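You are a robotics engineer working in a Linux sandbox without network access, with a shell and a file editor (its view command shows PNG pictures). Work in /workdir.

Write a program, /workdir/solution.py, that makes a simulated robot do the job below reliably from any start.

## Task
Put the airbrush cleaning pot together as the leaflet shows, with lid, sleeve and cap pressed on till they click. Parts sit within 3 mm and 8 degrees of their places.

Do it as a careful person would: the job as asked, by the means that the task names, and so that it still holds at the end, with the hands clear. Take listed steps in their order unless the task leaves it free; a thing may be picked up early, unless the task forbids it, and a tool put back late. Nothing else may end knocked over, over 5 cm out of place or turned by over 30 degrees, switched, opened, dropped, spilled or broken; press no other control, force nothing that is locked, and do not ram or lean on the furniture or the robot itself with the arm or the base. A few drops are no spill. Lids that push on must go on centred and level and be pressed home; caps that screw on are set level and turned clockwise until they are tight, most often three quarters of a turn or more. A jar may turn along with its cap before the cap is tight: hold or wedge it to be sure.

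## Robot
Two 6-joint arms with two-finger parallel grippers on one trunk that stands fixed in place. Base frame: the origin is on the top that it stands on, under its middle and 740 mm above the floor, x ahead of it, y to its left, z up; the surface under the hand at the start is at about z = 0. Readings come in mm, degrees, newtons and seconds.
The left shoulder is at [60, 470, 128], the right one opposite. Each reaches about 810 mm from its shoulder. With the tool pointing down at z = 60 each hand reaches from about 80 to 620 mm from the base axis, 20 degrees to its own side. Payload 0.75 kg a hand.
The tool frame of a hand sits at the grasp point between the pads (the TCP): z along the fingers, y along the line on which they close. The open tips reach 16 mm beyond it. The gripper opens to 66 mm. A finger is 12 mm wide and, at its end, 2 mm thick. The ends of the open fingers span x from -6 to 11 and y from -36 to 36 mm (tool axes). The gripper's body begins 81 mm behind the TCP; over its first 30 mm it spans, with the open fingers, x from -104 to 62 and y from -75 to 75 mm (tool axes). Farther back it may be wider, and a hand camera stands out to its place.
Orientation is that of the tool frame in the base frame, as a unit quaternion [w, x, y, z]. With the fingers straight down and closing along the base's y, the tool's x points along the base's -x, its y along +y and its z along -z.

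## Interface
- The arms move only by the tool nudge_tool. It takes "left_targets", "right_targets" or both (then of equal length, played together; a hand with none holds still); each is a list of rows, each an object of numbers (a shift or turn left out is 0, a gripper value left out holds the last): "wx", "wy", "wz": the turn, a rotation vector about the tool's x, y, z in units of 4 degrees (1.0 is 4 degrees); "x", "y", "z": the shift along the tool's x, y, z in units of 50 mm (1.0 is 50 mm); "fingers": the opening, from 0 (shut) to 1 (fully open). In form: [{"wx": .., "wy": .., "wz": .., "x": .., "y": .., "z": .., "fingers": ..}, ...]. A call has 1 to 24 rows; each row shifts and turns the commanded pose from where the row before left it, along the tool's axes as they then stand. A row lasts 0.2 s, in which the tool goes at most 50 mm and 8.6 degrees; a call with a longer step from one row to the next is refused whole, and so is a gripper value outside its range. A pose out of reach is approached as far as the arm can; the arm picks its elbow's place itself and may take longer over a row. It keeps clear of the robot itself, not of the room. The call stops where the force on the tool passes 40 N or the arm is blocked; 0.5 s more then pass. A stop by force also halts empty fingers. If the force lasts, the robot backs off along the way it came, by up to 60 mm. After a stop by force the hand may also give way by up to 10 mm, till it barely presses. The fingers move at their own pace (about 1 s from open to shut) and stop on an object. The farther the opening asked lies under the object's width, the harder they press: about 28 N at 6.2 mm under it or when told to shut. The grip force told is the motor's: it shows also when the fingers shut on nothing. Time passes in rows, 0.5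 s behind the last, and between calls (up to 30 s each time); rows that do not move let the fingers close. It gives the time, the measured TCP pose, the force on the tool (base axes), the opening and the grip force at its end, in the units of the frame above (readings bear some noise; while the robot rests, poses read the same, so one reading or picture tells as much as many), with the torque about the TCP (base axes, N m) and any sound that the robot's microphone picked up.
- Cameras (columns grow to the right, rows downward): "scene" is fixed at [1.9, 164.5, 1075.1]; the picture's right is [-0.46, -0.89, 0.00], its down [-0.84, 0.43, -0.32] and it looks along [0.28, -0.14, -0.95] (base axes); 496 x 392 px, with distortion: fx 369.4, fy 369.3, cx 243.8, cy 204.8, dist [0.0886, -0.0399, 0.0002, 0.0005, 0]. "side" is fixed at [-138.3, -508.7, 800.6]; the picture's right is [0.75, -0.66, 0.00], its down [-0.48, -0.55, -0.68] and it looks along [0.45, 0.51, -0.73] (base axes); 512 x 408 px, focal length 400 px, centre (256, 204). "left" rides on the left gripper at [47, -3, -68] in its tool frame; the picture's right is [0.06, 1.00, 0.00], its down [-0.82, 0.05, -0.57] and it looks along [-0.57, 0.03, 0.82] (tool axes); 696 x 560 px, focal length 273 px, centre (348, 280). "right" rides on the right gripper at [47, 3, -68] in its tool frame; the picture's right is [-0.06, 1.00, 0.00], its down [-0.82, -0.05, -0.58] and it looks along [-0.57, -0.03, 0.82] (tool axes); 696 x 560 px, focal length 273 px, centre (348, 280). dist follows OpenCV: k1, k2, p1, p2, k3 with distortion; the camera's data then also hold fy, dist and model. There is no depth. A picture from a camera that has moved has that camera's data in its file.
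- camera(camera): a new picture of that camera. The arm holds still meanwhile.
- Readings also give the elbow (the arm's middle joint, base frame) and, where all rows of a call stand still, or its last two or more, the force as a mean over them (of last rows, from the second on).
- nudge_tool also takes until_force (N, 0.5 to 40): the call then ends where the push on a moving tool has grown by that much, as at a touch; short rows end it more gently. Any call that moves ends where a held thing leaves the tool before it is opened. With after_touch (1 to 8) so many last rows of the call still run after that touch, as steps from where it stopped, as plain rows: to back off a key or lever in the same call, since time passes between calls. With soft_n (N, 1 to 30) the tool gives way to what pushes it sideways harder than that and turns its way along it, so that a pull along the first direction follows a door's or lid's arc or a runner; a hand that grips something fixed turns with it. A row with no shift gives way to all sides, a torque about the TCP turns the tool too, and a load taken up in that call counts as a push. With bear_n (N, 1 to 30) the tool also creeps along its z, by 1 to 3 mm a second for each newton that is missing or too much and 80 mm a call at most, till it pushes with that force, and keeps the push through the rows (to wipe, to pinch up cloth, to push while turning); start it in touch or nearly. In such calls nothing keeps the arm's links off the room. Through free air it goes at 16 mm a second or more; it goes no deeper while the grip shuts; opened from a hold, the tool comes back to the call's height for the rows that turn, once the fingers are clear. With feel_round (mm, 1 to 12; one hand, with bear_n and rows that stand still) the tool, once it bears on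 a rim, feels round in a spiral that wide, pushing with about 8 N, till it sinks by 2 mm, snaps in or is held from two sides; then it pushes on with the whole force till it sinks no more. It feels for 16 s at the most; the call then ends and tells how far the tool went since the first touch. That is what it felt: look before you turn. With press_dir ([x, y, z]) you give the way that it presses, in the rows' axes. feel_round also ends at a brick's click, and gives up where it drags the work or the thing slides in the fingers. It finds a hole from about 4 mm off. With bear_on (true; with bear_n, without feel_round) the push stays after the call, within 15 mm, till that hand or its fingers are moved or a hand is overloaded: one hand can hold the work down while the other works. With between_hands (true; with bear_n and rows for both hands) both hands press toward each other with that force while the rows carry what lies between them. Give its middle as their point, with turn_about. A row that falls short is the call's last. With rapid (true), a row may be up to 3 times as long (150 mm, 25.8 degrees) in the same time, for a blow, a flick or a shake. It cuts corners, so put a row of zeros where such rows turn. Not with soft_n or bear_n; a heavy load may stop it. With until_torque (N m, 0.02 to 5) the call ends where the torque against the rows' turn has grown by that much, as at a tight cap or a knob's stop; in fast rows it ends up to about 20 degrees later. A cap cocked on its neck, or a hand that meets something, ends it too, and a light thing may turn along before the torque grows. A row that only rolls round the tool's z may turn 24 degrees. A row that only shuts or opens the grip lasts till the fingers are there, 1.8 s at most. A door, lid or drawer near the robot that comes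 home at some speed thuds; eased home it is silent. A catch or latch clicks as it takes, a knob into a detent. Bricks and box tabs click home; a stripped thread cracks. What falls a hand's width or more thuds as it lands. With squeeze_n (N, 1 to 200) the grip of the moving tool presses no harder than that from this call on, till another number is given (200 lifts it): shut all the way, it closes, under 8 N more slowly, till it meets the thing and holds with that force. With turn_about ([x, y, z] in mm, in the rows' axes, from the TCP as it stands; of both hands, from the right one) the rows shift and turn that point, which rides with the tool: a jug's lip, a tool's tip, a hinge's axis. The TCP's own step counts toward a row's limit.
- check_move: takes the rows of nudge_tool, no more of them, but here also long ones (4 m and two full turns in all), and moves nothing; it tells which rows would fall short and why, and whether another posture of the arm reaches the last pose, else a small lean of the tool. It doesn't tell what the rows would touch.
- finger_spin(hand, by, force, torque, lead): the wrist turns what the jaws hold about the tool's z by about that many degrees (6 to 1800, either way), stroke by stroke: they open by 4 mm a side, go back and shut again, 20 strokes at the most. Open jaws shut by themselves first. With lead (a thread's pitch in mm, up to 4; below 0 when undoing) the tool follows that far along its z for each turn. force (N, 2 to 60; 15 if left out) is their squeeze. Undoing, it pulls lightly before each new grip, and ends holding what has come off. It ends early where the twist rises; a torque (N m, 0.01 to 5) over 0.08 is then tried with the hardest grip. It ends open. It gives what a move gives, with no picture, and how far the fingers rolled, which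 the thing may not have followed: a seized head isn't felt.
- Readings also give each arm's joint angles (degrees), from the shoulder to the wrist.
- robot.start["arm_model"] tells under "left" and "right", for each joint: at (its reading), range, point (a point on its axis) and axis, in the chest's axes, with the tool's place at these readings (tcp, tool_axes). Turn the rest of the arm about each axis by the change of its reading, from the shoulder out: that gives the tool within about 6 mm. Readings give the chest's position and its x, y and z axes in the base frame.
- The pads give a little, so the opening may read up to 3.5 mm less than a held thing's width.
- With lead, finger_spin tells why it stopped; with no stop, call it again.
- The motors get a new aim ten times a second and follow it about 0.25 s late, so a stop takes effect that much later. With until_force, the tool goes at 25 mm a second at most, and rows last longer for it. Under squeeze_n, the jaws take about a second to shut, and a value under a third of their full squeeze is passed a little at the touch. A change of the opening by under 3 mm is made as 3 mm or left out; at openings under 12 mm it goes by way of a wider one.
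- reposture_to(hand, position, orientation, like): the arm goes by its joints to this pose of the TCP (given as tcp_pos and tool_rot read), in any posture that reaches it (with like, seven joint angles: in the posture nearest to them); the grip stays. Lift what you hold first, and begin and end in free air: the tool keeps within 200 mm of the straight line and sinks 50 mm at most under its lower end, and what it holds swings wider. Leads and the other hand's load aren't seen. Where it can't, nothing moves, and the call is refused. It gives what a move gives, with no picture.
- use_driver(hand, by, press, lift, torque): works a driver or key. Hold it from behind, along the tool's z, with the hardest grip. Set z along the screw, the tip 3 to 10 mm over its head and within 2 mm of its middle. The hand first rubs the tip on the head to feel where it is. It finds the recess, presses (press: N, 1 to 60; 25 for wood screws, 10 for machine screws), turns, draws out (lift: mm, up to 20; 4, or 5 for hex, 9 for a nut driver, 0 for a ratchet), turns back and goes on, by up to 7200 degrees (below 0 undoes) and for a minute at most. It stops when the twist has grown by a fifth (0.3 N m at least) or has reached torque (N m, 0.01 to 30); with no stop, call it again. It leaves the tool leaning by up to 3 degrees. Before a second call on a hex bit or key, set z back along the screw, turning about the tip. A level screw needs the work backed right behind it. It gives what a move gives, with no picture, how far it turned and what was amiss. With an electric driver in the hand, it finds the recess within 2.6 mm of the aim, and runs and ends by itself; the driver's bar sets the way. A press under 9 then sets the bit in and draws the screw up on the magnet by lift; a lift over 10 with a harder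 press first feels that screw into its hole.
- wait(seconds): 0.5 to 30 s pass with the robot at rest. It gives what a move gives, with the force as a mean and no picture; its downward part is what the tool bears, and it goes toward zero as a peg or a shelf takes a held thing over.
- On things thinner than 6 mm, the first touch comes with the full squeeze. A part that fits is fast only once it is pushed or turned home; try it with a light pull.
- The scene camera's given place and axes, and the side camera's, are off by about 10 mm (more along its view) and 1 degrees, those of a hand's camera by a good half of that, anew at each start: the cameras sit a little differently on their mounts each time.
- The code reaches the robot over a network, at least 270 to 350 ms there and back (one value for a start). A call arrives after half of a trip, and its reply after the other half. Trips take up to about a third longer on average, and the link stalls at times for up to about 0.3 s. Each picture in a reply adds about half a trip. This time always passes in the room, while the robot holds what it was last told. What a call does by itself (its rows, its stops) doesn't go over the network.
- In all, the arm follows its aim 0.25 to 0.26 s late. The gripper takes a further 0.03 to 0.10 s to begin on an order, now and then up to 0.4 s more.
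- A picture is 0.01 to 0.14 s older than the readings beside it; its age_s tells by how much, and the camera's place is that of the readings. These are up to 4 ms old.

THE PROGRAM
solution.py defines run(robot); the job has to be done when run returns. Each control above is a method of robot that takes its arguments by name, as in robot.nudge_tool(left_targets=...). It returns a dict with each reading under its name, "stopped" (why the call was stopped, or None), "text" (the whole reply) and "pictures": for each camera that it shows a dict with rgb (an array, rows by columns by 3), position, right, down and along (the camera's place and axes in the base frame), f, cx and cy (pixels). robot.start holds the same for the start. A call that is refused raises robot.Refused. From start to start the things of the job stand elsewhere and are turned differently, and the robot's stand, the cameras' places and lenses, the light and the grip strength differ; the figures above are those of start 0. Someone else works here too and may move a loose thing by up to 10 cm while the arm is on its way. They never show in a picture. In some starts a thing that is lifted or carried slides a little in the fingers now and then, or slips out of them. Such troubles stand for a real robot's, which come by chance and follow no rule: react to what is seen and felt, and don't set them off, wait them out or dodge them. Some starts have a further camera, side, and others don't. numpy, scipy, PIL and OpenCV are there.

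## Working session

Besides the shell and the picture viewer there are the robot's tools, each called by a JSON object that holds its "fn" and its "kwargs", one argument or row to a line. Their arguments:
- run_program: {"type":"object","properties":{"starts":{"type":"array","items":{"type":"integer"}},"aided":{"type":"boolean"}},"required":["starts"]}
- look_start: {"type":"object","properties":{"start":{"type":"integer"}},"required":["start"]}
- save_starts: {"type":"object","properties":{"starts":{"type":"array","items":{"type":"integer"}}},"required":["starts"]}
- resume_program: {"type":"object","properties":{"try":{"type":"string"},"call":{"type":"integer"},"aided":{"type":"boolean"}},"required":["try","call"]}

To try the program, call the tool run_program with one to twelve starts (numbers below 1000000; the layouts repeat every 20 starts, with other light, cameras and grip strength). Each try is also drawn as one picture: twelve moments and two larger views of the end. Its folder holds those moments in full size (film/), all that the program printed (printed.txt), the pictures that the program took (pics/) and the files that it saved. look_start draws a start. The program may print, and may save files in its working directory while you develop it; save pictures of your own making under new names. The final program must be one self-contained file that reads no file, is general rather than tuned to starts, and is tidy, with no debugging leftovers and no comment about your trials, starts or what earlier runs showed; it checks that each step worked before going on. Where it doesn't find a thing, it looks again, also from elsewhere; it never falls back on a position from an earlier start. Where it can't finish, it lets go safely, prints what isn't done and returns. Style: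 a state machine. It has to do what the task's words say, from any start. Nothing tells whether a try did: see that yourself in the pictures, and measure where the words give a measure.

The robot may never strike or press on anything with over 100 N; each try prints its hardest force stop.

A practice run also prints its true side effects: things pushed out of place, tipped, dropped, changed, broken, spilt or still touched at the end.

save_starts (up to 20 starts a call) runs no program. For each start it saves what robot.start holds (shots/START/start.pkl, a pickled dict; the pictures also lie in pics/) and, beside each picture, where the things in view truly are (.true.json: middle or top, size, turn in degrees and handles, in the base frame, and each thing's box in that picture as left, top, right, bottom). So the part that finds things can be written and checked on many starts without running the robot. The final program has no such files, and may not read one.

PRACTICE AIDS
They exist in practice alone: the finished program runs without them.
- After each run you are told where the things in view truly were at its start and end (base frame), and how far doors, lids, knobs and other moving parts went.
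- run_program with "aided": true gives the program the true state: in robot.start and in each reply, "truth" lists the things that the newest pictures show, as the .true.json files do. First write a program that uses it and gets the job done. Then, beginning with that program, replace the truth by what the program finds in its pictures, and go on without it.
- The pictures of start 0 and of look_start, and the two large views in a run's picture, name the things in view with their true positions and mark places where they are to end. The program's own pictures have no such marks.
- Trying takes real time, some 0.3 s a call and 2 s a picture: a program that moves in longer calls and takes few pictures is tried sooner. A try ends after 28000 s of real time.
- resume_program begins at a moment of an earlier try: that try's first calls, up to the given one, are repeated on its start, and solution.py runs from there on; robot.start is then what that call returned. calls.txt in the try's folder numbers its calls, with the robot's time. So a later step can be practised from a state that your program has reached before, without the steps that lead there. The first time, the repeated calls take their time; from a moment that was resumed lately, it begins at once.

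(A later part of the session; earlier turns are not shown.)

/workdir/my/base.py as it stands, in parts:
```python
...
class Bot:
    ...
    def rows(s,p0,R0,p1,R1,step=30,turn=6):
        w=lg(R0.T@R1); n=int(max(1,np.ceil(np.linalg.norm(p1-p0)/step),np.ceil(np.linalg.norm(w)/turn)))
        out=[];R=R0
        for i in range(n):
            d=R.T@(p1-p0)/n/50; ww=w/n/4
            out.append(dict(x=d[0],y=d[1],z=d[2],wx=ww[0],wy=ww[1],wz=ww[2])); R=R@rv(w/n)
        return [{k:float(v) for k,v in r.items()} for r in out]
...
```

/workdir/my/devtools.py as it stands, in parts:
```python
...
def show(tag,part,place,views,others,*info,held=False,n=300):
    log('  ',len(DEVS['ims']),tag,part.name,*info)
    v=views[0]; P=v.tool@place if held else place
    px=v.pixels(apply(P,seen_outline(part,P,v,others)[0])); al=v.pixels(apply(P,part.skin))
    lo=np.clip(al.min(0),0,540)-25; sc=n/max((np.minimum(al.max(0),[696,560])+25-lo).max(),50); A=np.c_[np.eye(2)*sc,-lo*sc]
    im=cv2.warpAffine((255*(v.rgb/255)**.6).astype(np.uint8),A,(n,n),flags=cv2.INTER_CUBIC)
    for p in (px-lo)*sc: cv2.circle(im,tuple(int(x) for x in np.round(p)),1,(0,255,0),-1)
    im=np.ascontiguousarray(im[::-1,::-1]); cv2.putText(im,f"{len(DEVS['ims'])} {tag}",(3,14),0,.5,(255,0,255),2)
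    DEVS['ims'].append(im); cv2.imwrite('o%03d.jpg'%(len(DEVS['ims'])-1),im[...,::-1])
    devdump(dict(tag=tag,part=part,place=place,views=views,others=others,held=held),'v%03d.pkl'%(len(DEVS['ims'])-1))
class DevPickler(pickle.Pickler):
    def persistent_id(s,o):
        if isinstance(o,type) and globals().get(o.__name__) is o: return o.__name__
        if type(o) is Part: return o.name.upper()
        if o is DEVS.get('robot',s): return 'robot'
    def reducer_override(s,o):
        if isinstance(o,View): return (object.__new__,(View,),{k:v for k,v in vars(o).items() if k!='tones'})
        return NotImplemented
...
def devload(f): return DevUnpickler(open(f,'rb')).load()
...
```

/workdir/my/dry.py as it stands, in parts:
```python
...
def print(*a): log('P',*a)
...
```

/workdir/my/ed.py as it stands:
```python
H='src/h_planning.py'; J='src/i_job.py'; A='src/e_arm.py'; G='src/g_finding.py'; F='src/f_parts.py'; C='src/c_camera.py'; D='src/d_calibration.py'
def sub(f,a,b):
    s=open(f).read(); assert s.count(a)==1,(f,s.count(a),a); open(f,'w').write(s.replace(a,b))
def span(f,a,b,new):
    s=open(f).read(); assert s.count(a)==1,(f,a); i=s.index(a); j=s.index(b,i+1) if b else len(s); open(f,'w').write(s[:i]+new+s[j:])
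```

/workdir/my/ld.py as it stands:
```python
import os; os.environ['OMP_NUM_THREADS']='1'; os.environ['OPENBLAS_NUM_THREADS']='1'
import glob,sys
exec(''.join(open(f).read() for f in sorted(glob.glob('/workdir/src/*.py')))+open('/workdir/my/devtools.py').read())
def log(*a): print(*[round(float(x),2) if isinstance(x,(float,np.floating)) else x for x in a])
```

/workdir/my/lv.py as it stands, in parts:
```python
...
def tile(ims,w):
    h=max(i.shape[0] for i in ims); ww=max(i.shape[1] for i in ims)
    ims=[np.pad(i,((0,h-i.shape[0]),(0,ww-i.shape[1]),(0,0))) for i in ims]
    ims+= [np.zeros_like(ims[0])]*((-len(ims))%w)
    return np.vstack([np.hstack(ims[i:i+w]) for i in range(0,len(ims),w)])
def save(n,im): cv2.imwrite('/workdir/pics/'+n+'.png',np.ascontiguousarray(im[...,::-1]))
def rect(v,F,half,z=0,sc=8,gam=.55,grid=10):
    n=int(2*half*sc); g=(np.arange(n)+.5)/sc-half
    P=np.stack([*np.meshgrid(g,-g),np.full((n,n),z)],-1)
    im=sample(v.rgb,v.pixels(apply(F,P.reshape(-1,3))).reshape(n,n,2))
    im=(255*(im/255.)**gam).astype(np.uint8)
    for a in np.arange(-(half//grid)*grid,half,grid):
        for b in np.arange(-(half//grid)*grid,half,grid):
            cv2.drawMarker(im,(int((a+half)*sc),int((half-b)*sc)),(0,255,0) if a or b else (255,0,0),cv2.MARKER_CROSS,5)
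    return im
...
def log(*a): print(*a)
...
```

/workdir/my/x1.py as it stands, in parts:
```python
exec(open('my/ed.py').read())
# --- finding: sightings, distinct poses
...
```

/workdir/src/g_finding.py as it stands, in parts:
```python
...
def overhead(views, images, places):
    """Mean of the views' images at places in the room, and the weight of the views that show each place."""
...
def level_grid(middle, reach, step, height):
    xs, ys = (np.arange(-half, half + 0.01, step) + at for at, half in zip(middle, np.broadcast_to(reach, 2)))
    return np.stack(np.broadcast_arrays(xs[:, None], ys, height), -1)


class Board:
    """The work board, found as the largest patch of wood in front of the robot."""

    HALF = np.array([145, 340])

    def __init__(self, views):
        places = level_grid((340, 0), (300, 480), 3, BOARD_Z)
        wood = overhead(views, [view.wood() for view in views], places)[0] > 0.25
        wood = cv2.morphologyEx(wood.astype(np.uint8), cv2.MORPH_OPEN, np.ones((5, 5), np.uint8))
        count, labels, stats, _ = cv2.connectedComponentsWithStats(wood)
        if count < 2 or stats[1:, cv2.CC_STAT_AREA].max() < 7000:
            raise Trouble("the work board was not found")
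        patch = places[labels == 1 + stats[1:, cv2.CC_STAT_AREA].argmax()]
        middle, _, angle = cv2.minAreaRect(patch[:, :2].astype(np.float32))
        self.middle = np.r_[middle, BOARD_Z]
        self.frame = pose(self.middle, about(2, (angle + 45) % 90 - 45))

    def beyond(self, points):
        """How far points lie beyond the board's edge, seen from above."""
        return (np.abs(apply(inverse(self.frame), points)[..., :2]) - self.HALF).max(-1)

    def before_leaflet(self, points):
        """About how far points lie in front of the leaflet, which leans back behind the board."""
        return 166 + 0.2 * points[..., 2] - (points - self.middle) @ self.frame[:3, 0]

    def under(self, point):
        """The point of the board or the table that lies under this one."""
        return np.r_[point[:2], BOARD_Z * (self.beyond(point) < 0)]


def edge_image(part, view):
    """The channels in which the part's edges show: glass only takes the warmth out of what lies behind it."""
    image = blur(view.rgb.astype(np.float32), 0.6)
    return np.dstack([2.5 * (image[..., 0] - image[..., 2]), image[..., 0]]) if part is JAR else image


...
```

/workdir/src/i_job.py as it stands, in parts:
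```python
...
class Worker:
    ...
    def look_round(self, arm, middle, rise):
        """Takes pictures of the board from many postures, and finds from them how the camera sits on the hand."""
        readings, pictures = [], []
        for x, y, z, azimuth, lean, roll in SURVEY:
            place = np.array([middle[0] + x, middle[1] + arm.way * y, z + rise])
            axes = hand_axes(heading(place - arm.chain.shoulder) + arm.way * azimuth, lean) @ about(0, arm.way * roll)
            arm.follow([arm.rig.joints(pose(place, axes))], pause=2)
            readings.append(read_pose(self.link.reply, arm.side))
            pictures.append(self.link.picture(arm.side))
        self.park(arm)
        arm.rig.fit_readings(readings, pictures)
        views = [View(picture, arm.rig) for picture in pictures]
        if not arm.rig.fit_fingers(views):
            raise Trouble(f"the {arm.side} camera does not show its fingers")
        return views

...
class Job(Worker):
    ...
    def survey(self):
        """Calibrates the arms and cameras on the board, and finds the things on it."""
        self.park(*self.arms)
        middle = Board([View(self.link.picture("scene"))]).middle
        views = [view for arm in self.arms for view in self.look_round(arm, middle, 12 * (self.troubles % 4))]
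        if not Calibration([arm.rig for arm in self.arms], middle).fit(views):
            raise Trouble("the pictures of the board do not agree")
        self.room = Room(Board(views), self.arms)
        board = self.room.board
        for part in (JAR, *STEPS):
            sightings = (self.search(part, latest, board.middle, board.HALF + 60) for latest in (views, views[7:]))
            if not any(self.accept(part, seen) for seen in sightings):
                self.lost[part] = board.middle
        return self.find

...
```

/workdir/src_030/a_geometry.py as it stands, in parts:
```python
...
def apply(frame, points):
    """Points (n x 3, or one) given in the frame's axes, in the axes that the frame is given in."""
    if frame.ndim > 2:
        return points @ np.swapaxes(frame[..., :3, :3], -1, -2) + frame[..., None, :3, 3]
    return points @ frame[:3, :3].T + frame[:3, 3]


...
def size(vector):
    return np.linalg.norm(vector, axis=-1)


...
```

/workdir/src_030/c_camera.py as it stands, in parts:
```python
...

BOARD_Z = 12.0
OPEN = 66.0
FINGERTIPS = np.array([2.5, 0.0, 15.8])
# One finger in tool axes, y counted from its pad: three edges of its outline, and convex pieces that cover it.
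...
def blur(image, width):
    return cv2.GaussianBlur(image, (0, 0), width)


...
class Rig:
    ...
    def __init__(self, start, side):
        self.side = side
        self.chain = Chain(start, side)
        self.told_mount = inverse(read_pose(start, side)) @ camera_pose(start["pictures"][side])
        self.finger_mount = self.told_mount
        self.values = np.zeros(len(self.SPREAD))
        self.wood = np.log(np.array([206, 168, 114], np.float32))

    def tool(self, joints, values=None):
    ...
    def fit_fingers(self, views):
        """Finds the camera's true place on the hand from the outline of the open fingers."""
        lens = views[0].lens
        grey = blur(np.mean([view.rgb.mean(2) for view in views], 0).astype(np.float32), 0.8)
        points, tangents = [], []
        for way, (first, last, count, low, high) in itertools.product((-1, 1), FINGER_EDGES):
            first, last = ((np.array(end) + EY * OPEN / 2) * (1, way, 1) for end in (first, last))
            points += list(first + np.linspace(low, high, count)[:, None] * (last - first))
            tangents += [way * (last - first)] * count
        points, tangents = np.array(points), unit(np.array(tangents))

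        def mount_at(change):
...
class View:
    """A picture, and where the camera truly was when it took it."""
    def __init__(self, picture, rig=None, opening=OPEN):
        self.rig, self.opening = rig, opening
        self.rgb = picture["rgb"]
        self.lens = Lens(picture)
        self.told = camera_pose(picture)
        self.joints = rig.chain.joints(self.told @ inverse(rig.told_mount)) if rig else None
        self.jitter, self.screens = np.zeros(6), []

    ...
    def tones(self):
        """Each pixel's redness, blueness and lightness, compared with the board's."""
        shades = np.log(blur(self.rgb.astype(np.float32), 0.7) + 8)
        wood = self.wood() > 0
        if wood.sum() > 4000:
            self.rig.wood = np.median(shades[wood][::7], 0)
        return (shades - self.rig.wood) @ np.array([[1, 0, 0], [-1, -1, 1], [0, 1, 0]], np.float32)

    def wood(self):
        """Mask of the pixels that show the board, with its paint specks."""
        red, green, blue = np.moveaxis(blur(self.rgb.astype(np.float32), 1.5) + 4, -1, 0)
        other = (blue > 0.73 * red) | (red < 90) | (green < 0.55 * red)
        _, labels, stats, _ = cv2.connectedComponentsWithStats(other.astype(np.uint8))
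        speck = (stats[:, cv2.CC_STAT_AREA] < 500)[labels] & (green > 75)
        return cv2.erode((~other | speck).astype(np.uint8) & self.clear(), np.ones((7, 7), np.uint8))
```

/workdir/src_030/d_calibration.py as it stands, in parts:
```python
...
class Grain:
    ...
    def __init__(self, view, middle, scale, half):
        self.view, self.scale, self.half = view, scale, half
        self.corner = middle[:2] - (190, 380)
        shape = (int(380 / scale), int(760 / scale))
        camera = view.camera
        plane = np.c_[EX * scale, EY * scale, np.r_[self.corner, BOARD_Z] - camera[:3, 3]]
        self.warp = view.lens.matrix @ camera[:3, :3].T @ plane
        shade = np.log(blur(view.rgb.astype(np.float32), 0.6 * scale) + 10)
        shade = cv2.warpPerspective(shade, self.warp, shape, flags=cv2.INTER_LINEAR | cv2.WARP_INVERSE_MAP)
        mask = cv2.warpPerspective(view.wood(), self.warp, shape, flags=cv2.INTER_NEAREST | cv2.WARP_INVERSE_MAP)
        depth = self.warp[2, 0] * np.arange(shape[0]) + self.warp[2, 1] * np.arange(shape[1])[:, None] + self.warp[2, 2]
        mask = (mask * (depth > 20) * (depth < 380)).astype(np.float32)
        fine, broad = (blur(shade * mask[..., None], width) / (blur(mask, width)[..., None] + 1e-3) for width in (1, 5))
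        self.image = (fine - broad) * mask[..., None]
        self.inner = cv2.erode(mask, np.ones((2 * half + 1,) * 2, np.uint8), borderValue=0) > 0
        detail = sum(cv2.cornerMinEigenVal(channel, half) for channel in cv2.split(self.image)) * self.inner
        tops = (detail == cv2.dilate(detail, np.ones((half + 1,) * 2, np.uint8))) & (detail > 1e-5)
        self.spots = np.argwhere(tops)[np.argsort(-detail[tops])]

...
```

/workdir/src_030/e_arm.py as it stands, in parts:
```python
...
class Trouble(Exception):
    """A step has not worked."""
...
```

View /workdir/pics/g1.png

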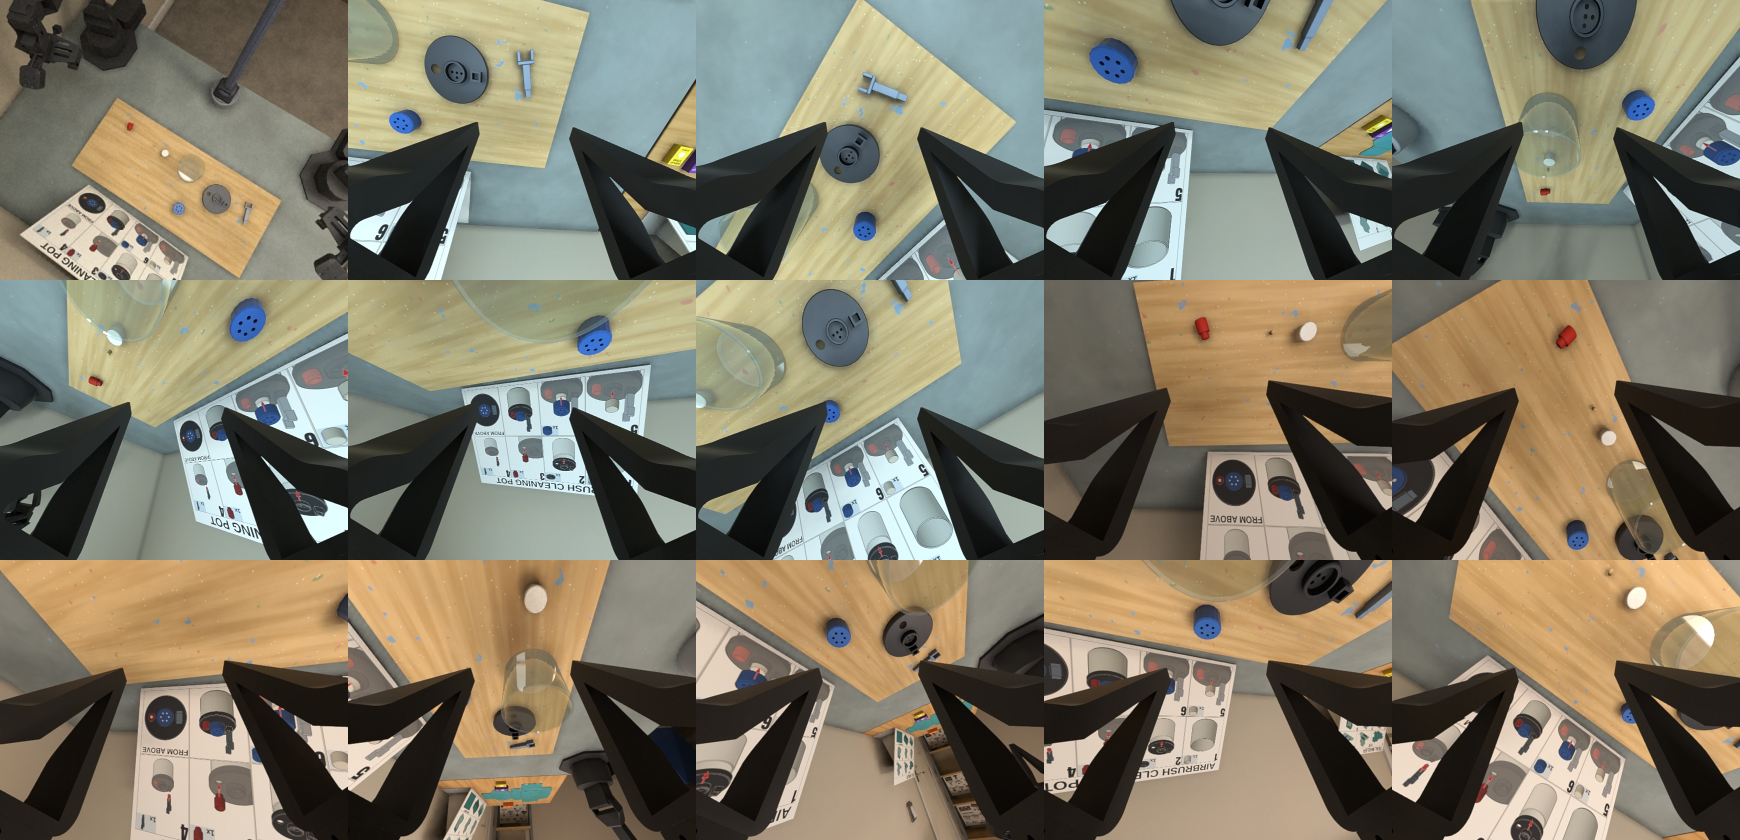

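```bash
cd /workdir && cat > my/y4.py <<'EOF'
exec(open('my/lv.py').read())
import json
def pic(f):
    j=json.load(open(f[:-4]+'.json')); return j,cv2.imread(f)[...,::-1]
print(json.load(open('runs/031_start41/pics/008_left.json')))
def load(f):
    j=json.load(open(f[:-4]+'.json'))
    return j
for r in sorted(glob.glob('runs/031_*')+glob.glob('runs/030_*')+glob.glob('runs/029_*')+glob.glob('runs/027_*')):
    out=[]
    for cam in ('scene','left','right'):
        fs=[f for f in sorted(glob.glob(r+'/pics/*_%s.png'%cam)) if not os.path.basename(f).startswith('000')][:1 if cam=='scene' else 7]
        c=[]
        for f in fs:
            im=cv2.imread(f)[::4,::4,::-1].reshape(-1,3).astype(float)+4
            w=np.log(im[:,0]/im[:,2]); ok=im[:,1]>70
            q=np.quantile(w[ok],.95 if cam=='scene' else .85)
            c.append(np.median(im[ok&(w>q)],0))
        c=np.array(c); m=np.median(c,0)
        out.append('%s B/R %.2f G/R %.2f G %3.0f-%3.0f'%(cam,m[2]/m[0],m[1]/m[0],c[:,1].min(),c[:,1].max()))
    print(r[5:],' | '.join(out))
EOF
python my/y4.py
```

```text
{'position': [323.2, 260.6, 272.8], 'right': [-0.15, 0.9885, 0.0147], 'down': [0.8993, 0.1303, 0.4176], 'along': [0.4109, 0.0758, -0.9085], 'f': 273.0, 'cx': 348.0, 'cy': 280.0, 'age_s': 0.029}
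027_start1 scene B/R 0.47 G/R 0.76 G 144-144 | left B/R 0.42 G/R 0.71 G 112-144 | right B/R 0.44 G/R 0.73 G 136-164
027_start10 scene B/R 0.55 G/R 0.80 G 179-179 | left B/R 0.54 G/R 0.80 G 172-194 | right B/R 0.52 G/R 0.79 G 171-194
027_start11 scene B/R 0.53 G/R 0.80 G 188-188 | left B/R 0.51 G/R 0.80 G 150-178 | right B/R 0.54 G/R 0.80 G 176-208
027_start12 scene B/R 0.48 G/R 0.77 G 171-171 | left B/R 0.50 G/R 0.79 G 156-181 | right B/R 0.46 G/R 0.76 G 133-178
027_start13 scene B/R 0.48 G/R 0.76 G 168-168 | left B/R 0.48 G/R 0.76 G 140-161 | right B/R 0.47 G/R 0.77 G 141-188
027_start14 scene B/R 0.55 G/R 0.81 G 166-166 | left B/R 0.51 G/R 0.79 G 136-168 | right B/R 0.52 G/R 0.80 G 143-188
027_start4 scene B/R 0.50 G/R 0.79 G 169-169 | left B/R 0.51 G/R 0.81 G 163-181 | right B/R 0.51 G/R 0.80 G 172-206
027_start5 scene B/R 0.49 G/R 0.78 G 192-192 | left B/R 0.51 G/R 0.80 G 172-187 | right B/R 0.48 G/R 0.77 G 156-199
027_start6 scene B/R 0.52 G/R 0.80 G 150-150 | left B/R 0.56 G/R 0.84 G 125-160 | right B/R 0.51 G/R 0.79 G 145-182
027_start7 scene B/R 0.48 G/R 0.76 G 163-163 | left B/R 0.56 G/R 0.84 G 153-185 | right B/R 0.53 G/R 0.82 G 139-186
027_start8 scene B/R 0.51 G/R 0.81 G 160-160 | left B/R 0.47 G/R 0.76 G 134-161 | right B/R 0.48 G/R 0.78 G 126-163
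027_start9 scene B/R 0.52 G/R 0.81 G 131-131 | left B/R 0.51 G/R 0.79 G 126-154 | right B/R 0.50 G/R 0.79 G 153-173
029_start11 scene B/R 0.54 G/R 0.81 G 188-188 | left B/R 0.51 G/R 0.81 G 151-178 | right B/R 0.54 G/R 0.80 G 176-208
029_start15 scene B/R 0.61 G/R 0.85 G 166-166 | left B/R 0.51 G/R 0.77 G 149-182 | right B/R 0.53 G/R 0.79 G 169-217
029_start16 scene B/R 0.50 G/R 0.78 G 157-157 | left B/R 0.53 G/R 0.82 G 135-158 | right B/R 0.50 G/R 0.78 G 137-173
029_start17 scene B/R 0.51 G/R 0.79 G 134-134 | left B/R 0.47 G/R 0.78 G 123-154 | right B/R 0.55 G/R 0.83 G 146-181
029_start18 scene B/R 0.50 G/R 0.78 G 145-145 | left B/R 0.48 G/R 0.79 G 159-178 | right B/R 0.42 G/R 0.73 G 149-176
029_start19 scene B/R 0.50 G/R 0.78 G 166-166 | left B/R 0.50 G/R 0.78 G 143-167 | right B/R 0.52 G/R 0.80 G 139-181
029_start4 scene B/R 0.50 G/R 0.78 G 168-168 | left B/R 0.51 G/R 0.81 G 162-181 | right B/R 0.51 G/R 0.80 G 172-206
030_start20 scene B/R 0.54 G/R 0.83 G 185-185 | left B/R 0.48 G/R 0.78 G 159-192 | right B/R 0.54 G/R 0.83 G 183-214
030_start21 scene B/R 0.47 G/R 0.77 G 162-162 | left B/R 0.48 G/R 0.79 G 141-164 | right B/R 0.43 G/R 0.74 G 159-179
030_start22 scene B/R 0.52 G/R 0.79 G 162-162 | left B/R 0.53 G/R 0.79 G 151-179 | right B/R 0.57 G/R 0.82 G 161-195
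030_start23 scene B/R 0.50 G/R 0.78 G 172-172 | left B/R 0.50 G/R 0.79 G 148-173 | right B/R 0.47 G/R 0.77 G 131-176
030_start24 scene B/R 0.53 G/R 0.82 G 189-189 | left B/R 0.52 G/R 0.80 G 143-161 | right B/R 0.48 G/R 0.77 G 131-158
030_start25 scene B/R 0.48 G/R 0.77 G 156-156 | left B/R 0.48 G/R 0.77 G 138-160 | right B/R 0.48 G/R 0.77 G 132-182
030_start26 scene B/R 0.54 G/R 0.81 G 162-162 | left B/R 0.51 G/R 0.78 G 139-158 | right B/R 0.51 G/R 0.77 G 134-188
030_start27 scene B/R 0.45 G/R 0.74 G 165-165 | left B/R 0.46 G/R 0.77 G 125-145 | right B/R 0.49 G/R 0.78 G 135-174
030_start28 scene B/R 0.48 G/R 0.76 G 175-175 | left B/R 0.52 G/R 0.81 G 166-180 | right B/R 0.52 G/R 0.79 G 166-193
030_start29 scene B/R 0.51 G/R 0.80 G 199-199 | left B/R 0.51 G/R 0.80 G 175-204 | right B/R 0.52 G/R 0.78 G 165-213
030_start30 scene B/R 0.50 G/R 0.79 G 172-172 | left B/R 0.48 G/R 0.78 G 134-162 | right B/R 0.50 G/R 0.79 G 151-173
030_start31 scene B/R 0.52 G/R 0.80 G 158-158 | left B/R 0.48 G/R 0.75 G 143-170 | right B/R 0.54 G/R 0.80 G 141-164
031_start31 scene B/R 0.52 G/R 0.80 G 158-158 | left B/R 0.49 G/R 0.75 G 143-170 | right B/R 0.54 G/R 0.80 G 141-164
031_start32 scene B/R 0.50 G/R 0.80 G 178-178 | left B/R 0.50 G/R 0.80 G 157-176 | right B/R 0.51 G/R 0.81 G 187-219
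031_start33 scene B/R 0.50 G/R 0.77 G 167-167 | left B/R 0.51 G/R 0.78 G 143-168 | right B/R 0.53 G/R 0.80 G 160-206
031_start34 scene B/R 0.46 G/R 0.75 G 164-164 | left B/R 0.46 G/R 0.75 G 129-153 | right B/R 0.48 G/R 0.77 G 168-200
031_start35 scene B/R 0.56 G/R 0.83 G 186-186 | left B/R 0.57 G/R 0.83 G 155-201 | right B/R 0.54 G/R 0.81 G 166-204
031_start36 scene B/R 0.46 G/R 0.76 G 189-189 | left B/R 0.49 G/R 0.80 G 131-159 | right B/R 0.45 G/R 0.77 G 122-153
031_start37 scene B/R 0.56 G/R 0.81 G 140-140 | left B/R 0.52 G/R 0.78 G 137-157 | right B/R 0.50 G/R 0.77 G 134-169
031_start38 scene B/R 0.49 G/R 0.78 G 174-174 | left B/R 0.47 G/R 0.77 G 148-168 | right B/R 0.47 G/R 0.77 G 151-191
031_start39 scene B/R 0.46 G/R 0.75 G 182-182 | left B/R 0.47 G/R 0.75 G 149-176 | right B/R 0.48 G/R 0.76 G 171-214
031_start40 scene B/R 0.53 G/R 0.78 G 190-190 | left B/R 0.56 G/R 0.81 G 142-189 | right B/R 0.55 G/R 0.80 G 164-196
031_start41 scene B/R 0.53 G/R 0.81 G 167-167 | left B/R 0.71 G/R 0.96 G 154-187 | right B/R 0.51 G/R 0.78 G 132-163
031_start42 scene B/R 0.53 G/R 0.79 G 170-170 | left B/R 0.53 G/R 0.80 G 168-200 | right B/R 0.53 G/R 0.79 G 156-192
```

{"fn": "save_starts", "kwargs": {
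  "starts": [1000,1001,1002,1003,1004,1005,1006,1007,1008,1009,1010,1011,1012,1013,1014,1015,1016,1017,1018,1019]
}}

```text
shots/1000: start.pkl, pics/000_scene.true.json, pics/000_right.true.json, pics/000_left.true.json, pics/000_side.true.json
shots/1001: start.pkl, pics/000_scene.true.json, pics/000_right.true.json, pics/000_left.true.json, pics/000_side.true.json
shots/1002: start.pkl, pics/000_scene.true.json, pics/000_right.true.json, pics/000_left.true.json, pics/000_side.true.json
shots/1003: start.pkl, pics/000_scene.true.json, pics/000_right.true.json, pics/000_left.true.json, pics/000_side.true.json
shots/1004: start.pkl, pics/000_scene.true.json, pics/000_right.true.json, pics/000_left.true.json, pics/000_side.true.json
shots/1005: start.pkl, pics/000_scene.true.json, pics/000_right.true.json, pics/000_left.true.json, pics/000_side.true.json
shots/1006: start.pkl, pics/000_scene.true.json, pics/000_right.true.json, pics/000_left.true.json, pics/000_side.true.json
shots/1007: start.pkl, pics/000_scene.true.json, pics/000_right.true.json, pics/000_left.true.json, pics/000_side.true.json
shots/1008: start.pkl, pics/000_scene.true.json, pics/000_right.true.json, pics/000_left.true.json, pics/000_side.true.json
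shots/1009: start.pkl, pics/000_scene.true.json, pics/000_right.true.json, pics/000_left.true.json, pics/000_side.true.json
shots/1010: start.pkl, pics/000_scene.true.json, pics/000_right.true.json, pics/000_left.true.json, pics/000_side.true.json
shots/1011: start.pkl, pics/000_scene.true.json, pics/000_right.true.json, pics/000_left.true.json, pics/000_side.true.json
shots/1012: start.pkl, pics/000_scene.true.json, pics/000_right.true.json, pics/000_left.true.json, pics/000_side.true.json
shots/1013: start.pkl, pics/000_scene.true.json, pics/000_right.true.json, pics/000_left.true.json, pics/000_side.true.json
shots/1014: start.pkl, pics/000_scene.true.json, pics/000_right.true.json, pics/000_left.true.json, pics/000_side.true.json
shots/1015: start.pkl, pics/000_scene.true.json, pics/000_right.true.json, pics/000_left.true.json, pics/000_side.true.json
shots/1016: start.pkl, pics/000_scene.true.json, pics/000_right.true.json, pics/000_left.true.json, pics/000_side.true.json
shots/1017: start.pkl, pics/000_scene.true.json, pics/000_right.true.json, pics/000_left.true.json, pics/000_side.true.json
shots/1018: start.pkl, pics/000_scene.true.json, pics/000_right.true.json, pics/000_left.true.json, pics/000_side.true.json
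shots/1019: start.pkl, pics/000_scene.true.json, pics/000_right.true.json, pics/000_left.true.json, pics/000_side.true.json
```

{"fn": "save_starts", "kwargs": {
  "starts": [1020,1021,1022,1023,1024,1025,1026,1027,1028,1029,1030,1031,1032,1033,1034,1035,1036,1037,1038,1039]
}}

```text
shots/1020: start.pkl, pics/000_scene.true.json, pics/000_right.true.json, pics/000_left.true.json, pics/000_side.true.json
shots/1021: start.pkl, pics/000_scene.true.json, pics/000_right.true.json, pics/000_left.true.json, pics/000_side.true.json
shots/1022: start.pkl, pics/000_scene.true.json, pics/000_right.true.json, pics/000_left.true.json, pics/000_side.true.json
shots/1023: start.pkl, pics/000_scene.true.json, pics/000_right.true.json, pics/000_left.true.json, pics/000_side.true.json
shots/1024: start.pkl, pics/000_scene.true.json, pics/000_right.true.json, pics/000_left.true.json, pics/000_side.true.json
shots/1025: start.pkl, pics/000_scene.true.json, pics/000_right.true.json, pics/000_left.true.json, pics/000_side.true.json
shots/1026: start.pkl, pics/000_scene.true.json, pics/000_right.true.json, pics/000_left.true.json, pics/000_side.true.json
shots/1027: start.pkl, pics/000_scene.true.json, pics/000_right.true.json, pics/000_left.true.json, pics/000_side.true.json
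shots/1028: start.pkl, pics/000_scene.true.json, pics/000_right.true.json, pics/000_left.true.json, pics/000_side.true.json
shots/1029: start.pkl, pics/000_scene.true.json, pics/000_right.true.json, pics/000_left.true.json, pics/000_side.true.json
shots/1030: start.pkl, pics/000_scene.true.json, pics/000_right.true.json, pics/000_left.true.json, pics/000_side.true.json
shots/1031: start.pkl, pics/000_scene.true.json, pics/000_right.true.json, pics/000_left.true.json, pics/000_side.true.json
shots/1032: start.pkl, pics/000_scene.true.json, pics/000_right.true.json, pics/000_left.true.json, pics/000_side.true.json
shots/1033: start.pkl, pics/000_scene.true.json, pics/000_right.true.json, pics/000_left.true.json, pics/000_side.true.json
shots/1034: start.pkl, pics/000_scene.true.json, pics/000_right.true.json, pics/000_left.true.json, pics/000_side.true.json
shots/1035: start.pkl, pics/000_scene.true.json, pics/000_right.true.json, pics/000_left.true.json, pics/000_side.true.json
shots/1036: start.pkl, pics/000_scene.true.json, pics/000_right.true.json, pics/000_left.true.json, pics/000_side.true.json
shots/1037: start.pkl, pics/000_scene.true.json, pics/000_right.true.json, pics/000_left.true.json, pics/000_side.true.json
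shots/1038: start.pkl, pics/000_scene.true.json, pics/000_right.true.json, pics/000_left.true.json, pics/000_side.true.json
shots/1039: start.pkl, pics/000_scene.true.json, pics/000_right.true.json, pics/000_left.true.json, pics/000_side.true.json
```

{"fn": "save_starts", "kwargs": {
  "starts": [1040,1041,1042,1043,1044,1045,1046,1047,1048,1049,1050,1051,1052,1053,1054,1055,1056,1057,1058,1059]
}}

```text
shots/1040: start.pkl, pics/000_scene.true.json, pics/000_right.true.json, pics/000_left.true.json, pics/000_side.true.json
shots/1041: start.pkl, pics/000_scene.true.json, pics/000_right.true.json, pics/000_left.true.json, pics/000_side.true.json
shots/1042: start.pkl, pics/000_scene.true.json, pics/000_right.true.json, pics/000_left.true.json, pics/000_side.true.json
shots/1043: start.pkl, pics/000_scene.true.json, pics/000_right.true.json, pics/000_left.true.json, pics/000_side.true.json
shots/1044: start.pkl, pics/000_scene.true.json, pics/000_right.true.json, pics/000_left.true.json, pics/000_side.true.json
shots/1045: start.pkl, pics/000_scene.true.json, pics/000_right.true.json, pics/000_left.true.json, pics/000_side.true.json
shots/1046: start.pkl, pics/000_scene.true.json, pics/000_right.true.json, pics/000_left.true.json, pics/000_side.true.json
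shots/1047: start.pkl, pics/000_scene.true.json, pics/000_right.true.json, pics/000_left.true.json, pics/000_side.true.json
shots/1048: start.pkl, pics/000_scene.true.json, pics/000_right.true.json, pics/000_left.true.json, pics/000_side.true.json
shots/1049: start.pkl, pics/000_scene.true.json, pics/000_right.true.json, pics/000_left.true.json, pics/000_side.true.json
shots/1050: start.pkl, pics/000_scene.true.json, pics/000_right.true.json, pics/000_left.true.json, pics/000_side.true.json
shots/1051: start.pkl, pics/000_scene.true.json, pics/000_right.true.json, pics/000_left.true.json, pics/000_side.true.json
shots/1052: start.pkl, pics/000_scene.true.json, pics/000_right.true.json, pics/000_left.true.json, pics/000_side.true.json
shots/1053: start.pkl, pics/000_scene.true.json, pics/000_right.true.json, pics/000_left.true.json, pics/000_side.true.json
shots/1054: start.pkl, pics/000_scene.true.json, pics/000_right.true.json, pics/000_left.true.json, pics/000_side.true.json
shots/1055: start.pkl, pics/000_scene.true.json, pics/000_right.true.json, pics/000_left.true.json, pics/000_side.true.json
shots/1056: start.pkl, pics/000_scene.true.json, pics/000_right.true.json, pics/000_left.true.json, pics/000_side.true.json
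shots/1057: start.pkl, pics/000_scene.true.json, pics/000_right.true.json, pics/000_left.true.json, pics/000_side.true.json
shots/1058: start.pkl, pics/000_scene.true.json, pics/000_right.true.json, pics/000_left.true.json, pics/000_side.true.json
shots/1059: start.pkl, pics/000_scene.true.json, pics/000_right.true.json, pics/000_left.true.json, pics/000_side.true.json
```

```bash
cd /workdir && cat > my/y5.py <<'EOF'
exec(open('my/lv.py').read())
ims=[];rows=[]
for d in sorted(glob.glob('shots/1???')):
    for cam in ('scene','left','right'):
        im=cv2.imread(d+'/pics/000_%s.png'%cam)[...,::-1].astype(np.float32)
        g=im.mean(2); noise=np.median(np.abs(g-cv2.GaussianBlur(g,(0,0),1.2))[g>60])
        gx=np.hypot(cv2.Sobel(g,-1,1,0),cv2.Sobel(g,-1,0,1)); gb=blur(g,1.5); gx2=np.hypot(cv2.Sobel(gb,-1,1,0),cv2.Sobel(gb,-1,0,1))
        m=gx2>np.quantile(gx2,.99); sharp=gx[m].mean()/gx2[m].mean()
        px=im.reshape(-1,3); px=px[px[:,1]>50]; r=np.median(np.log(px[:,0]+4)-np.log(px[:,1]+4)); b=np.median(np.log(px[:,2]+4)-np.log(px[:,1]+4))
        rows.append((d[-4:],cam,np.median(px[:,1]),r,b,noise,sharp))
        if cam!='scene': ims.append(cv2.resize(im.astype(np.uint8),(116,93),interpolation=cv2.INTER_AREA))
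for cam in ('scene','left','right'):
    R=[r for r in rows if r[1]==cam]; X=np.array([r[2:] for r in R])
    print(cam,'q',*[np.quantile(X[:,k],[0,.1,.5,.9,1]) for k in range(5)])
    z=np.abs(X-np.median(X,0))/(1.48*np.median(np.abs(X-np.median(X,0)),0))
    for r,zz in zip(R,z):
        if zz[3:].max()>3.5 or zz[0]>3.5: print('   ',r[0],np.array(r[2:]))
save('g1',tile(ims,14))
EOF
python my/y5.py
```

```text
scene q [ 89.  115.  135.  151.1 170. ] [0.   0.03 0.06 0.12 0.17] [-0.23 -0.18 -0.14 -0.09 -0.07] [0.61 0.73 0.97 1.57 1.69] [1.7  1.76 1.89 2.   2.06]
left q [123.  139.9 158.  177.1 192. ] [0.01 0.08 0.11 0.18 0.21] [-0.39 -0.31 -0.21 -0.15 -0.05] [0.48 0.6  0.96 1.4  1.66] [1.55 1.62 1.77 2.1  2.28]
right q [115.  122.9 144.5 162.1 172. ] [0.01 0.08 0.12 0.15 0.18] [-0.31 -0.26 -0.22 -0.17 -0.09] [0.44 0.51 0.8  1.28 1.52] [1.4  1.55 1.72 1.92 2.03]
```

View /workdir/pics/g1.png

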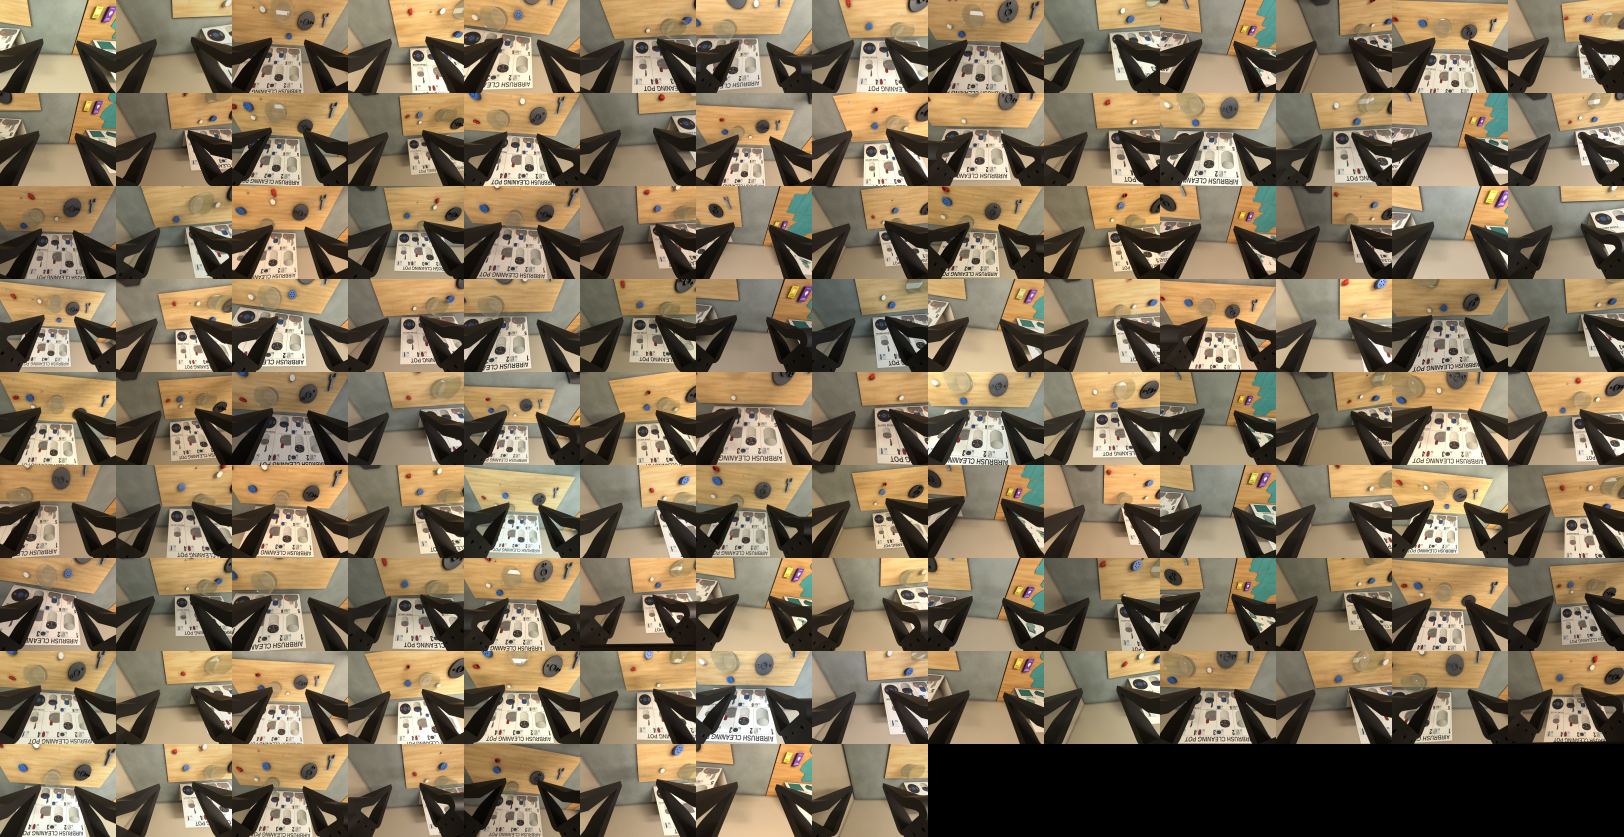

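```bash
cd /workdir && cat > my/x2.py <<'EOF'
exec(open('my/ed.py').read())
sub(C,'''BOARD_Z = 12.0
''','''BOARD_Z = 12.0
WOOD = np.float32([200, 158, 102])  # the colour that each camera is balanced to show the board in
''')
sub(C,'''        self.wood = np.log(np.array([206, 168, 114], np.float32))
''','''        self.gains, self.wood = np.ones(3, np.float32), np.log(WOOD + 8)
''')
sub(C,'''        self.rgb = picture["rgb"]
''','''        self.rgb = np.float32(picture["rgb"]) * (rig.gains if rig else 1)
''')
sub(C,'blur(np.mean([view.rgb.mean(2) for view in views], 0).astype(np.float32), 0.8)','blur(np.mean([view.rgb.mean(2) for view in views], 0), 0.8)')
sub(C,'blur(self.rgb.astype(np.float32), 0.7)','blur(self.rgb, 0.7)')
sub(C,'blur(self.rgb.astype(np.float32), 1.5)','blur(self.rgb, 1.5)')
sub(D,'blur(view.rgb.astype(np.float32), 0.6 * scale)','blur(view.rgb, 0.6 * scale)')
sub(G,'blur(view.rgb.astype(np.float32), 0.6)','blur(view.rgb, 0.6)')
sub(G,'''class Board:
''','''BENCH = level_grid((340, 0), (300, 480), 3, BOARD_Z)


def balance(views):
    """Scales one camera's colours so that the board, the warmest large thing on the bench, comes out as WOOD."""
    channels = [overhead(views, [view.rgb[..., index] for view in views], BENCH) for index in range(3)]
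    colours = np.dstack([image for image, _ in channels])[channels[0][1] > 0.003]
    if len(colours) < 7000:
        raise Trouble("the bench is not in view")
    order = np.argsort((colours[:, 0] + 20) / (colours[:, 2] + 20))
    gains = WOOD / np.median(colours[order[-len(order) // 4:]], 0)
    for view in views:
        view.rgb *= gains
    return gains


class Board:
''')
sub(G,'''        places = level_grid((340, 0), (300, 480), 3, BOARD_Z)
        wood = overhead(views, [view.wood() for view in views], places)[0] > 0.25
''','''        wood = overhead(views, [view.wood() for view in views], BENCH)[0] > 0.25
''')
sub(G,'patch = places[labels ==','patch = BENCH[labels ==')
sub(J,'''        if not arm.rig.fit_fingers(views):
''','''        arm.rig.gains *= balance(views)
        if not arm.rig.fit_fingers(views):
''')
sub(J,'''        middle = Board([View(self.link.picture("scene"))]).middle
''','''        scene = [View(self.link.picture("scene"))]
        balance(scene)
        middle = Board(scene).middle
''')
s=open('my/devtools.py').read()
s=s.replace("(255*(v.rgb/255)**.6).astype(np.uint8)","(255*np.clip(v.rgb/255,0,1)**.6).astype(np.uint8)")
s=s.replace("{k:v for k,v in vars(o).items() if k!='tones'})","{k:(v.astype(np.float16) if k=='rgb' else v) for k,v in vars(o).items() if k!='tones'},None,None,viewstate)")
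s=s.replace("class DevPickler","def viewstate(o,d):\n    vars(o).update(d); o.rgb=o.rgb.astype(np.float32)\nView.__setstate__=viewstate\nclass DevPickler")
s=s.replace(",None,None,viewstate)",")")
open('my/devtools.py','w').write(s)
s=open('my/lv.py').read().replace("(255*(v.rgb/255)**.6)","(255*np.clip(v.rgb/255,0,1)**.6)").replace("(255*(im/255.)**gam)","(255*np.clip(im/255.,0,1)**gam)"); open('my/lv.py','w').write(s)
EOF
python my/x2.py; cat > my/sv.py <<'EOF'
"""sv.py MODE RUN... : replays the survey on stored pictures, with changed colours"""
exec(open('/workdir/my/lv.py').read())
import json,time,re
log=lambda *a:None
MODES=dict(plain=((1,1,1),0,0),cool=((.8,1,1.25),0,0),warm=((1.2,1,.78),0,0),dark=((.5,.5,.5),0,2),bright=((1.35,1.35,1.35),0,0),blur=((1,1,1),1.0,3),green=((.85,1.1,.85),0,0),pink=((1.1,.85,1.1),0,0))
def survey(r,mode):
    gain,bl,noise=MODES[mode]; rng=np.random.default_rng(0)
    ks=sorted(glob.glob(r+'/k*.pkl'),key=lambda f:int(f.split('/k')[1][:-4]))
    old,_=devload(ks[1]); job,_=devload(ks[1]); job.room=None; job.lost={}
    Q={c:[f for f in sorted(glob.glob(r+'/pics/*_%s.png'%c),key=lambda f:int(os.path.basename(f).split('_')[0])) if not os.path.basename(f).startswith('000')] for c in ('scene','left','right')}
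    def picture(c):
        f=Q[c].pop(0); p=json.load(open(f[:-4]+'.json')); im=cv2.imread(f)[...,::-1].astype(np.float32)*np.float32(gain)
        if bl: im=blur(im,bl)
        p['rgb']=np.clip(im+rng.normal(0,noise,im.shape),0,255).astype(np.uint8); return p
    job.link.picture=picture; job.park=lambda *a:None
    for a in job.arms:
        a.follow=lambda *x,**k:None; a.rig.fit_readings=lambda *x:None; a.rig.values=a.rig.values*0; a.rig.finger_mount=a.rig.told_mount; a.rig.gains=np.ones(3,np.float32)
    try: job.survey()
    except Trouble as t: return print(r[5:],mode,'TROUBLE',t)
    out=''
    if old.room:
        out=' '.join('%s %.1f'%(p.name,size(apply(q,p.middle)-apply(old.room.places[p],p.middle))) for p,q in job.room.places.items() if p in old.room.places)
        out+=' board %.0f'%size(job.room.board.middle-old.room.board.middle)
    print(r[5:],mode,*[a.rig.gains for a in job.arms],'lost',[p.name for p in job.lost],[p.name for p in old.lost],out,flush=True)
for r in sys.argv[2:]:
    for mode in sys.argv[1].split(','): survey(r,mode)
EOF
(python my/sv.py plain runs/031_start4* runs/031_start3[1-3] > my/s1.txt 2>&1 & python my/sv.py plain runs/031_start3[4-9] > my/s2.txt 2>&1; wait); cat my/s1.txt my/s2.txt
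```

```text
031_start40 plain TROUBLE the bench is not in view
031_start41 plain [1.09 0.9  0.78] [1.05 1.05 1.03] lost [] [] 
031_start42 plain TROUBLE the bench is not in view
031_start31 plain [0.95 0.99 0.99] [0.97 0.95 0.9 ] lost [] [] jar 0.1 lid 0.1 sleeve 0.0 rest 1.4 felt 0.1 cap 0.1 board 2
031_start32 plain [0.95 0.93 0.96] [0.81 0.77 0.77] lost [] [] jar 0.0 lid 0.0 sleeve 0.0 rest 0.0 felt 0.0 cap 0.0 board 0
031_start33 plain [0.99 1.   0.98] [0.87 0.84 0.79] lost [] [] jar 0.2 lid 0.1 sleeve 0.2 rest 0.2 felt 0.2 cap 0.2 board 0
031_start34 plain [0.99 1.04 1.08] [0.84 0.82 0.82] lost [] [] jar 0.0 lid 0.0 sleeve 0.1 rest 0.1 felt 0.0 cap 0.0 board 1
031_start35 plain [0.88 0.82 0.76] [0.88 0.84 0.79] lost [] [] jar 2.8 lid 0.0 sleeve 0.0 rest 0.0 felt 0.0 cap 0.0 board 2
031_start36 plain [1.05 1.03 1.08] [1.07 1.09 1.16] lost [] [] jar 0.1 lid 0.0 sleeve 0.0 rest 0.0 felt 0.0 cap 0.0 board 0
031_start37 plain [1.07 1.07 1.04] [1.03 1.05 1.03] lost [] [] jar 0.0 lid 0.0 sleeve 0.0 rest 0.0 felt 0.0 cap 0.0 board 0
031_start38 plain [0.95 0.96 1.02] [0.86 0.87 0.9 ] lost [] [] jar 0.0 lid 0.1 sleeve 0.0 rest 0.1 felt 0.1 cap 0.0 board 0
031_start39 plain [0.91 0.95 0.98] [0.8  0.79 0.79] lost [] [] jar 0.0 lid 0.0 sleeve 0.0 rest 0.0 felt 0.0 cap 0.0 board 1
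```

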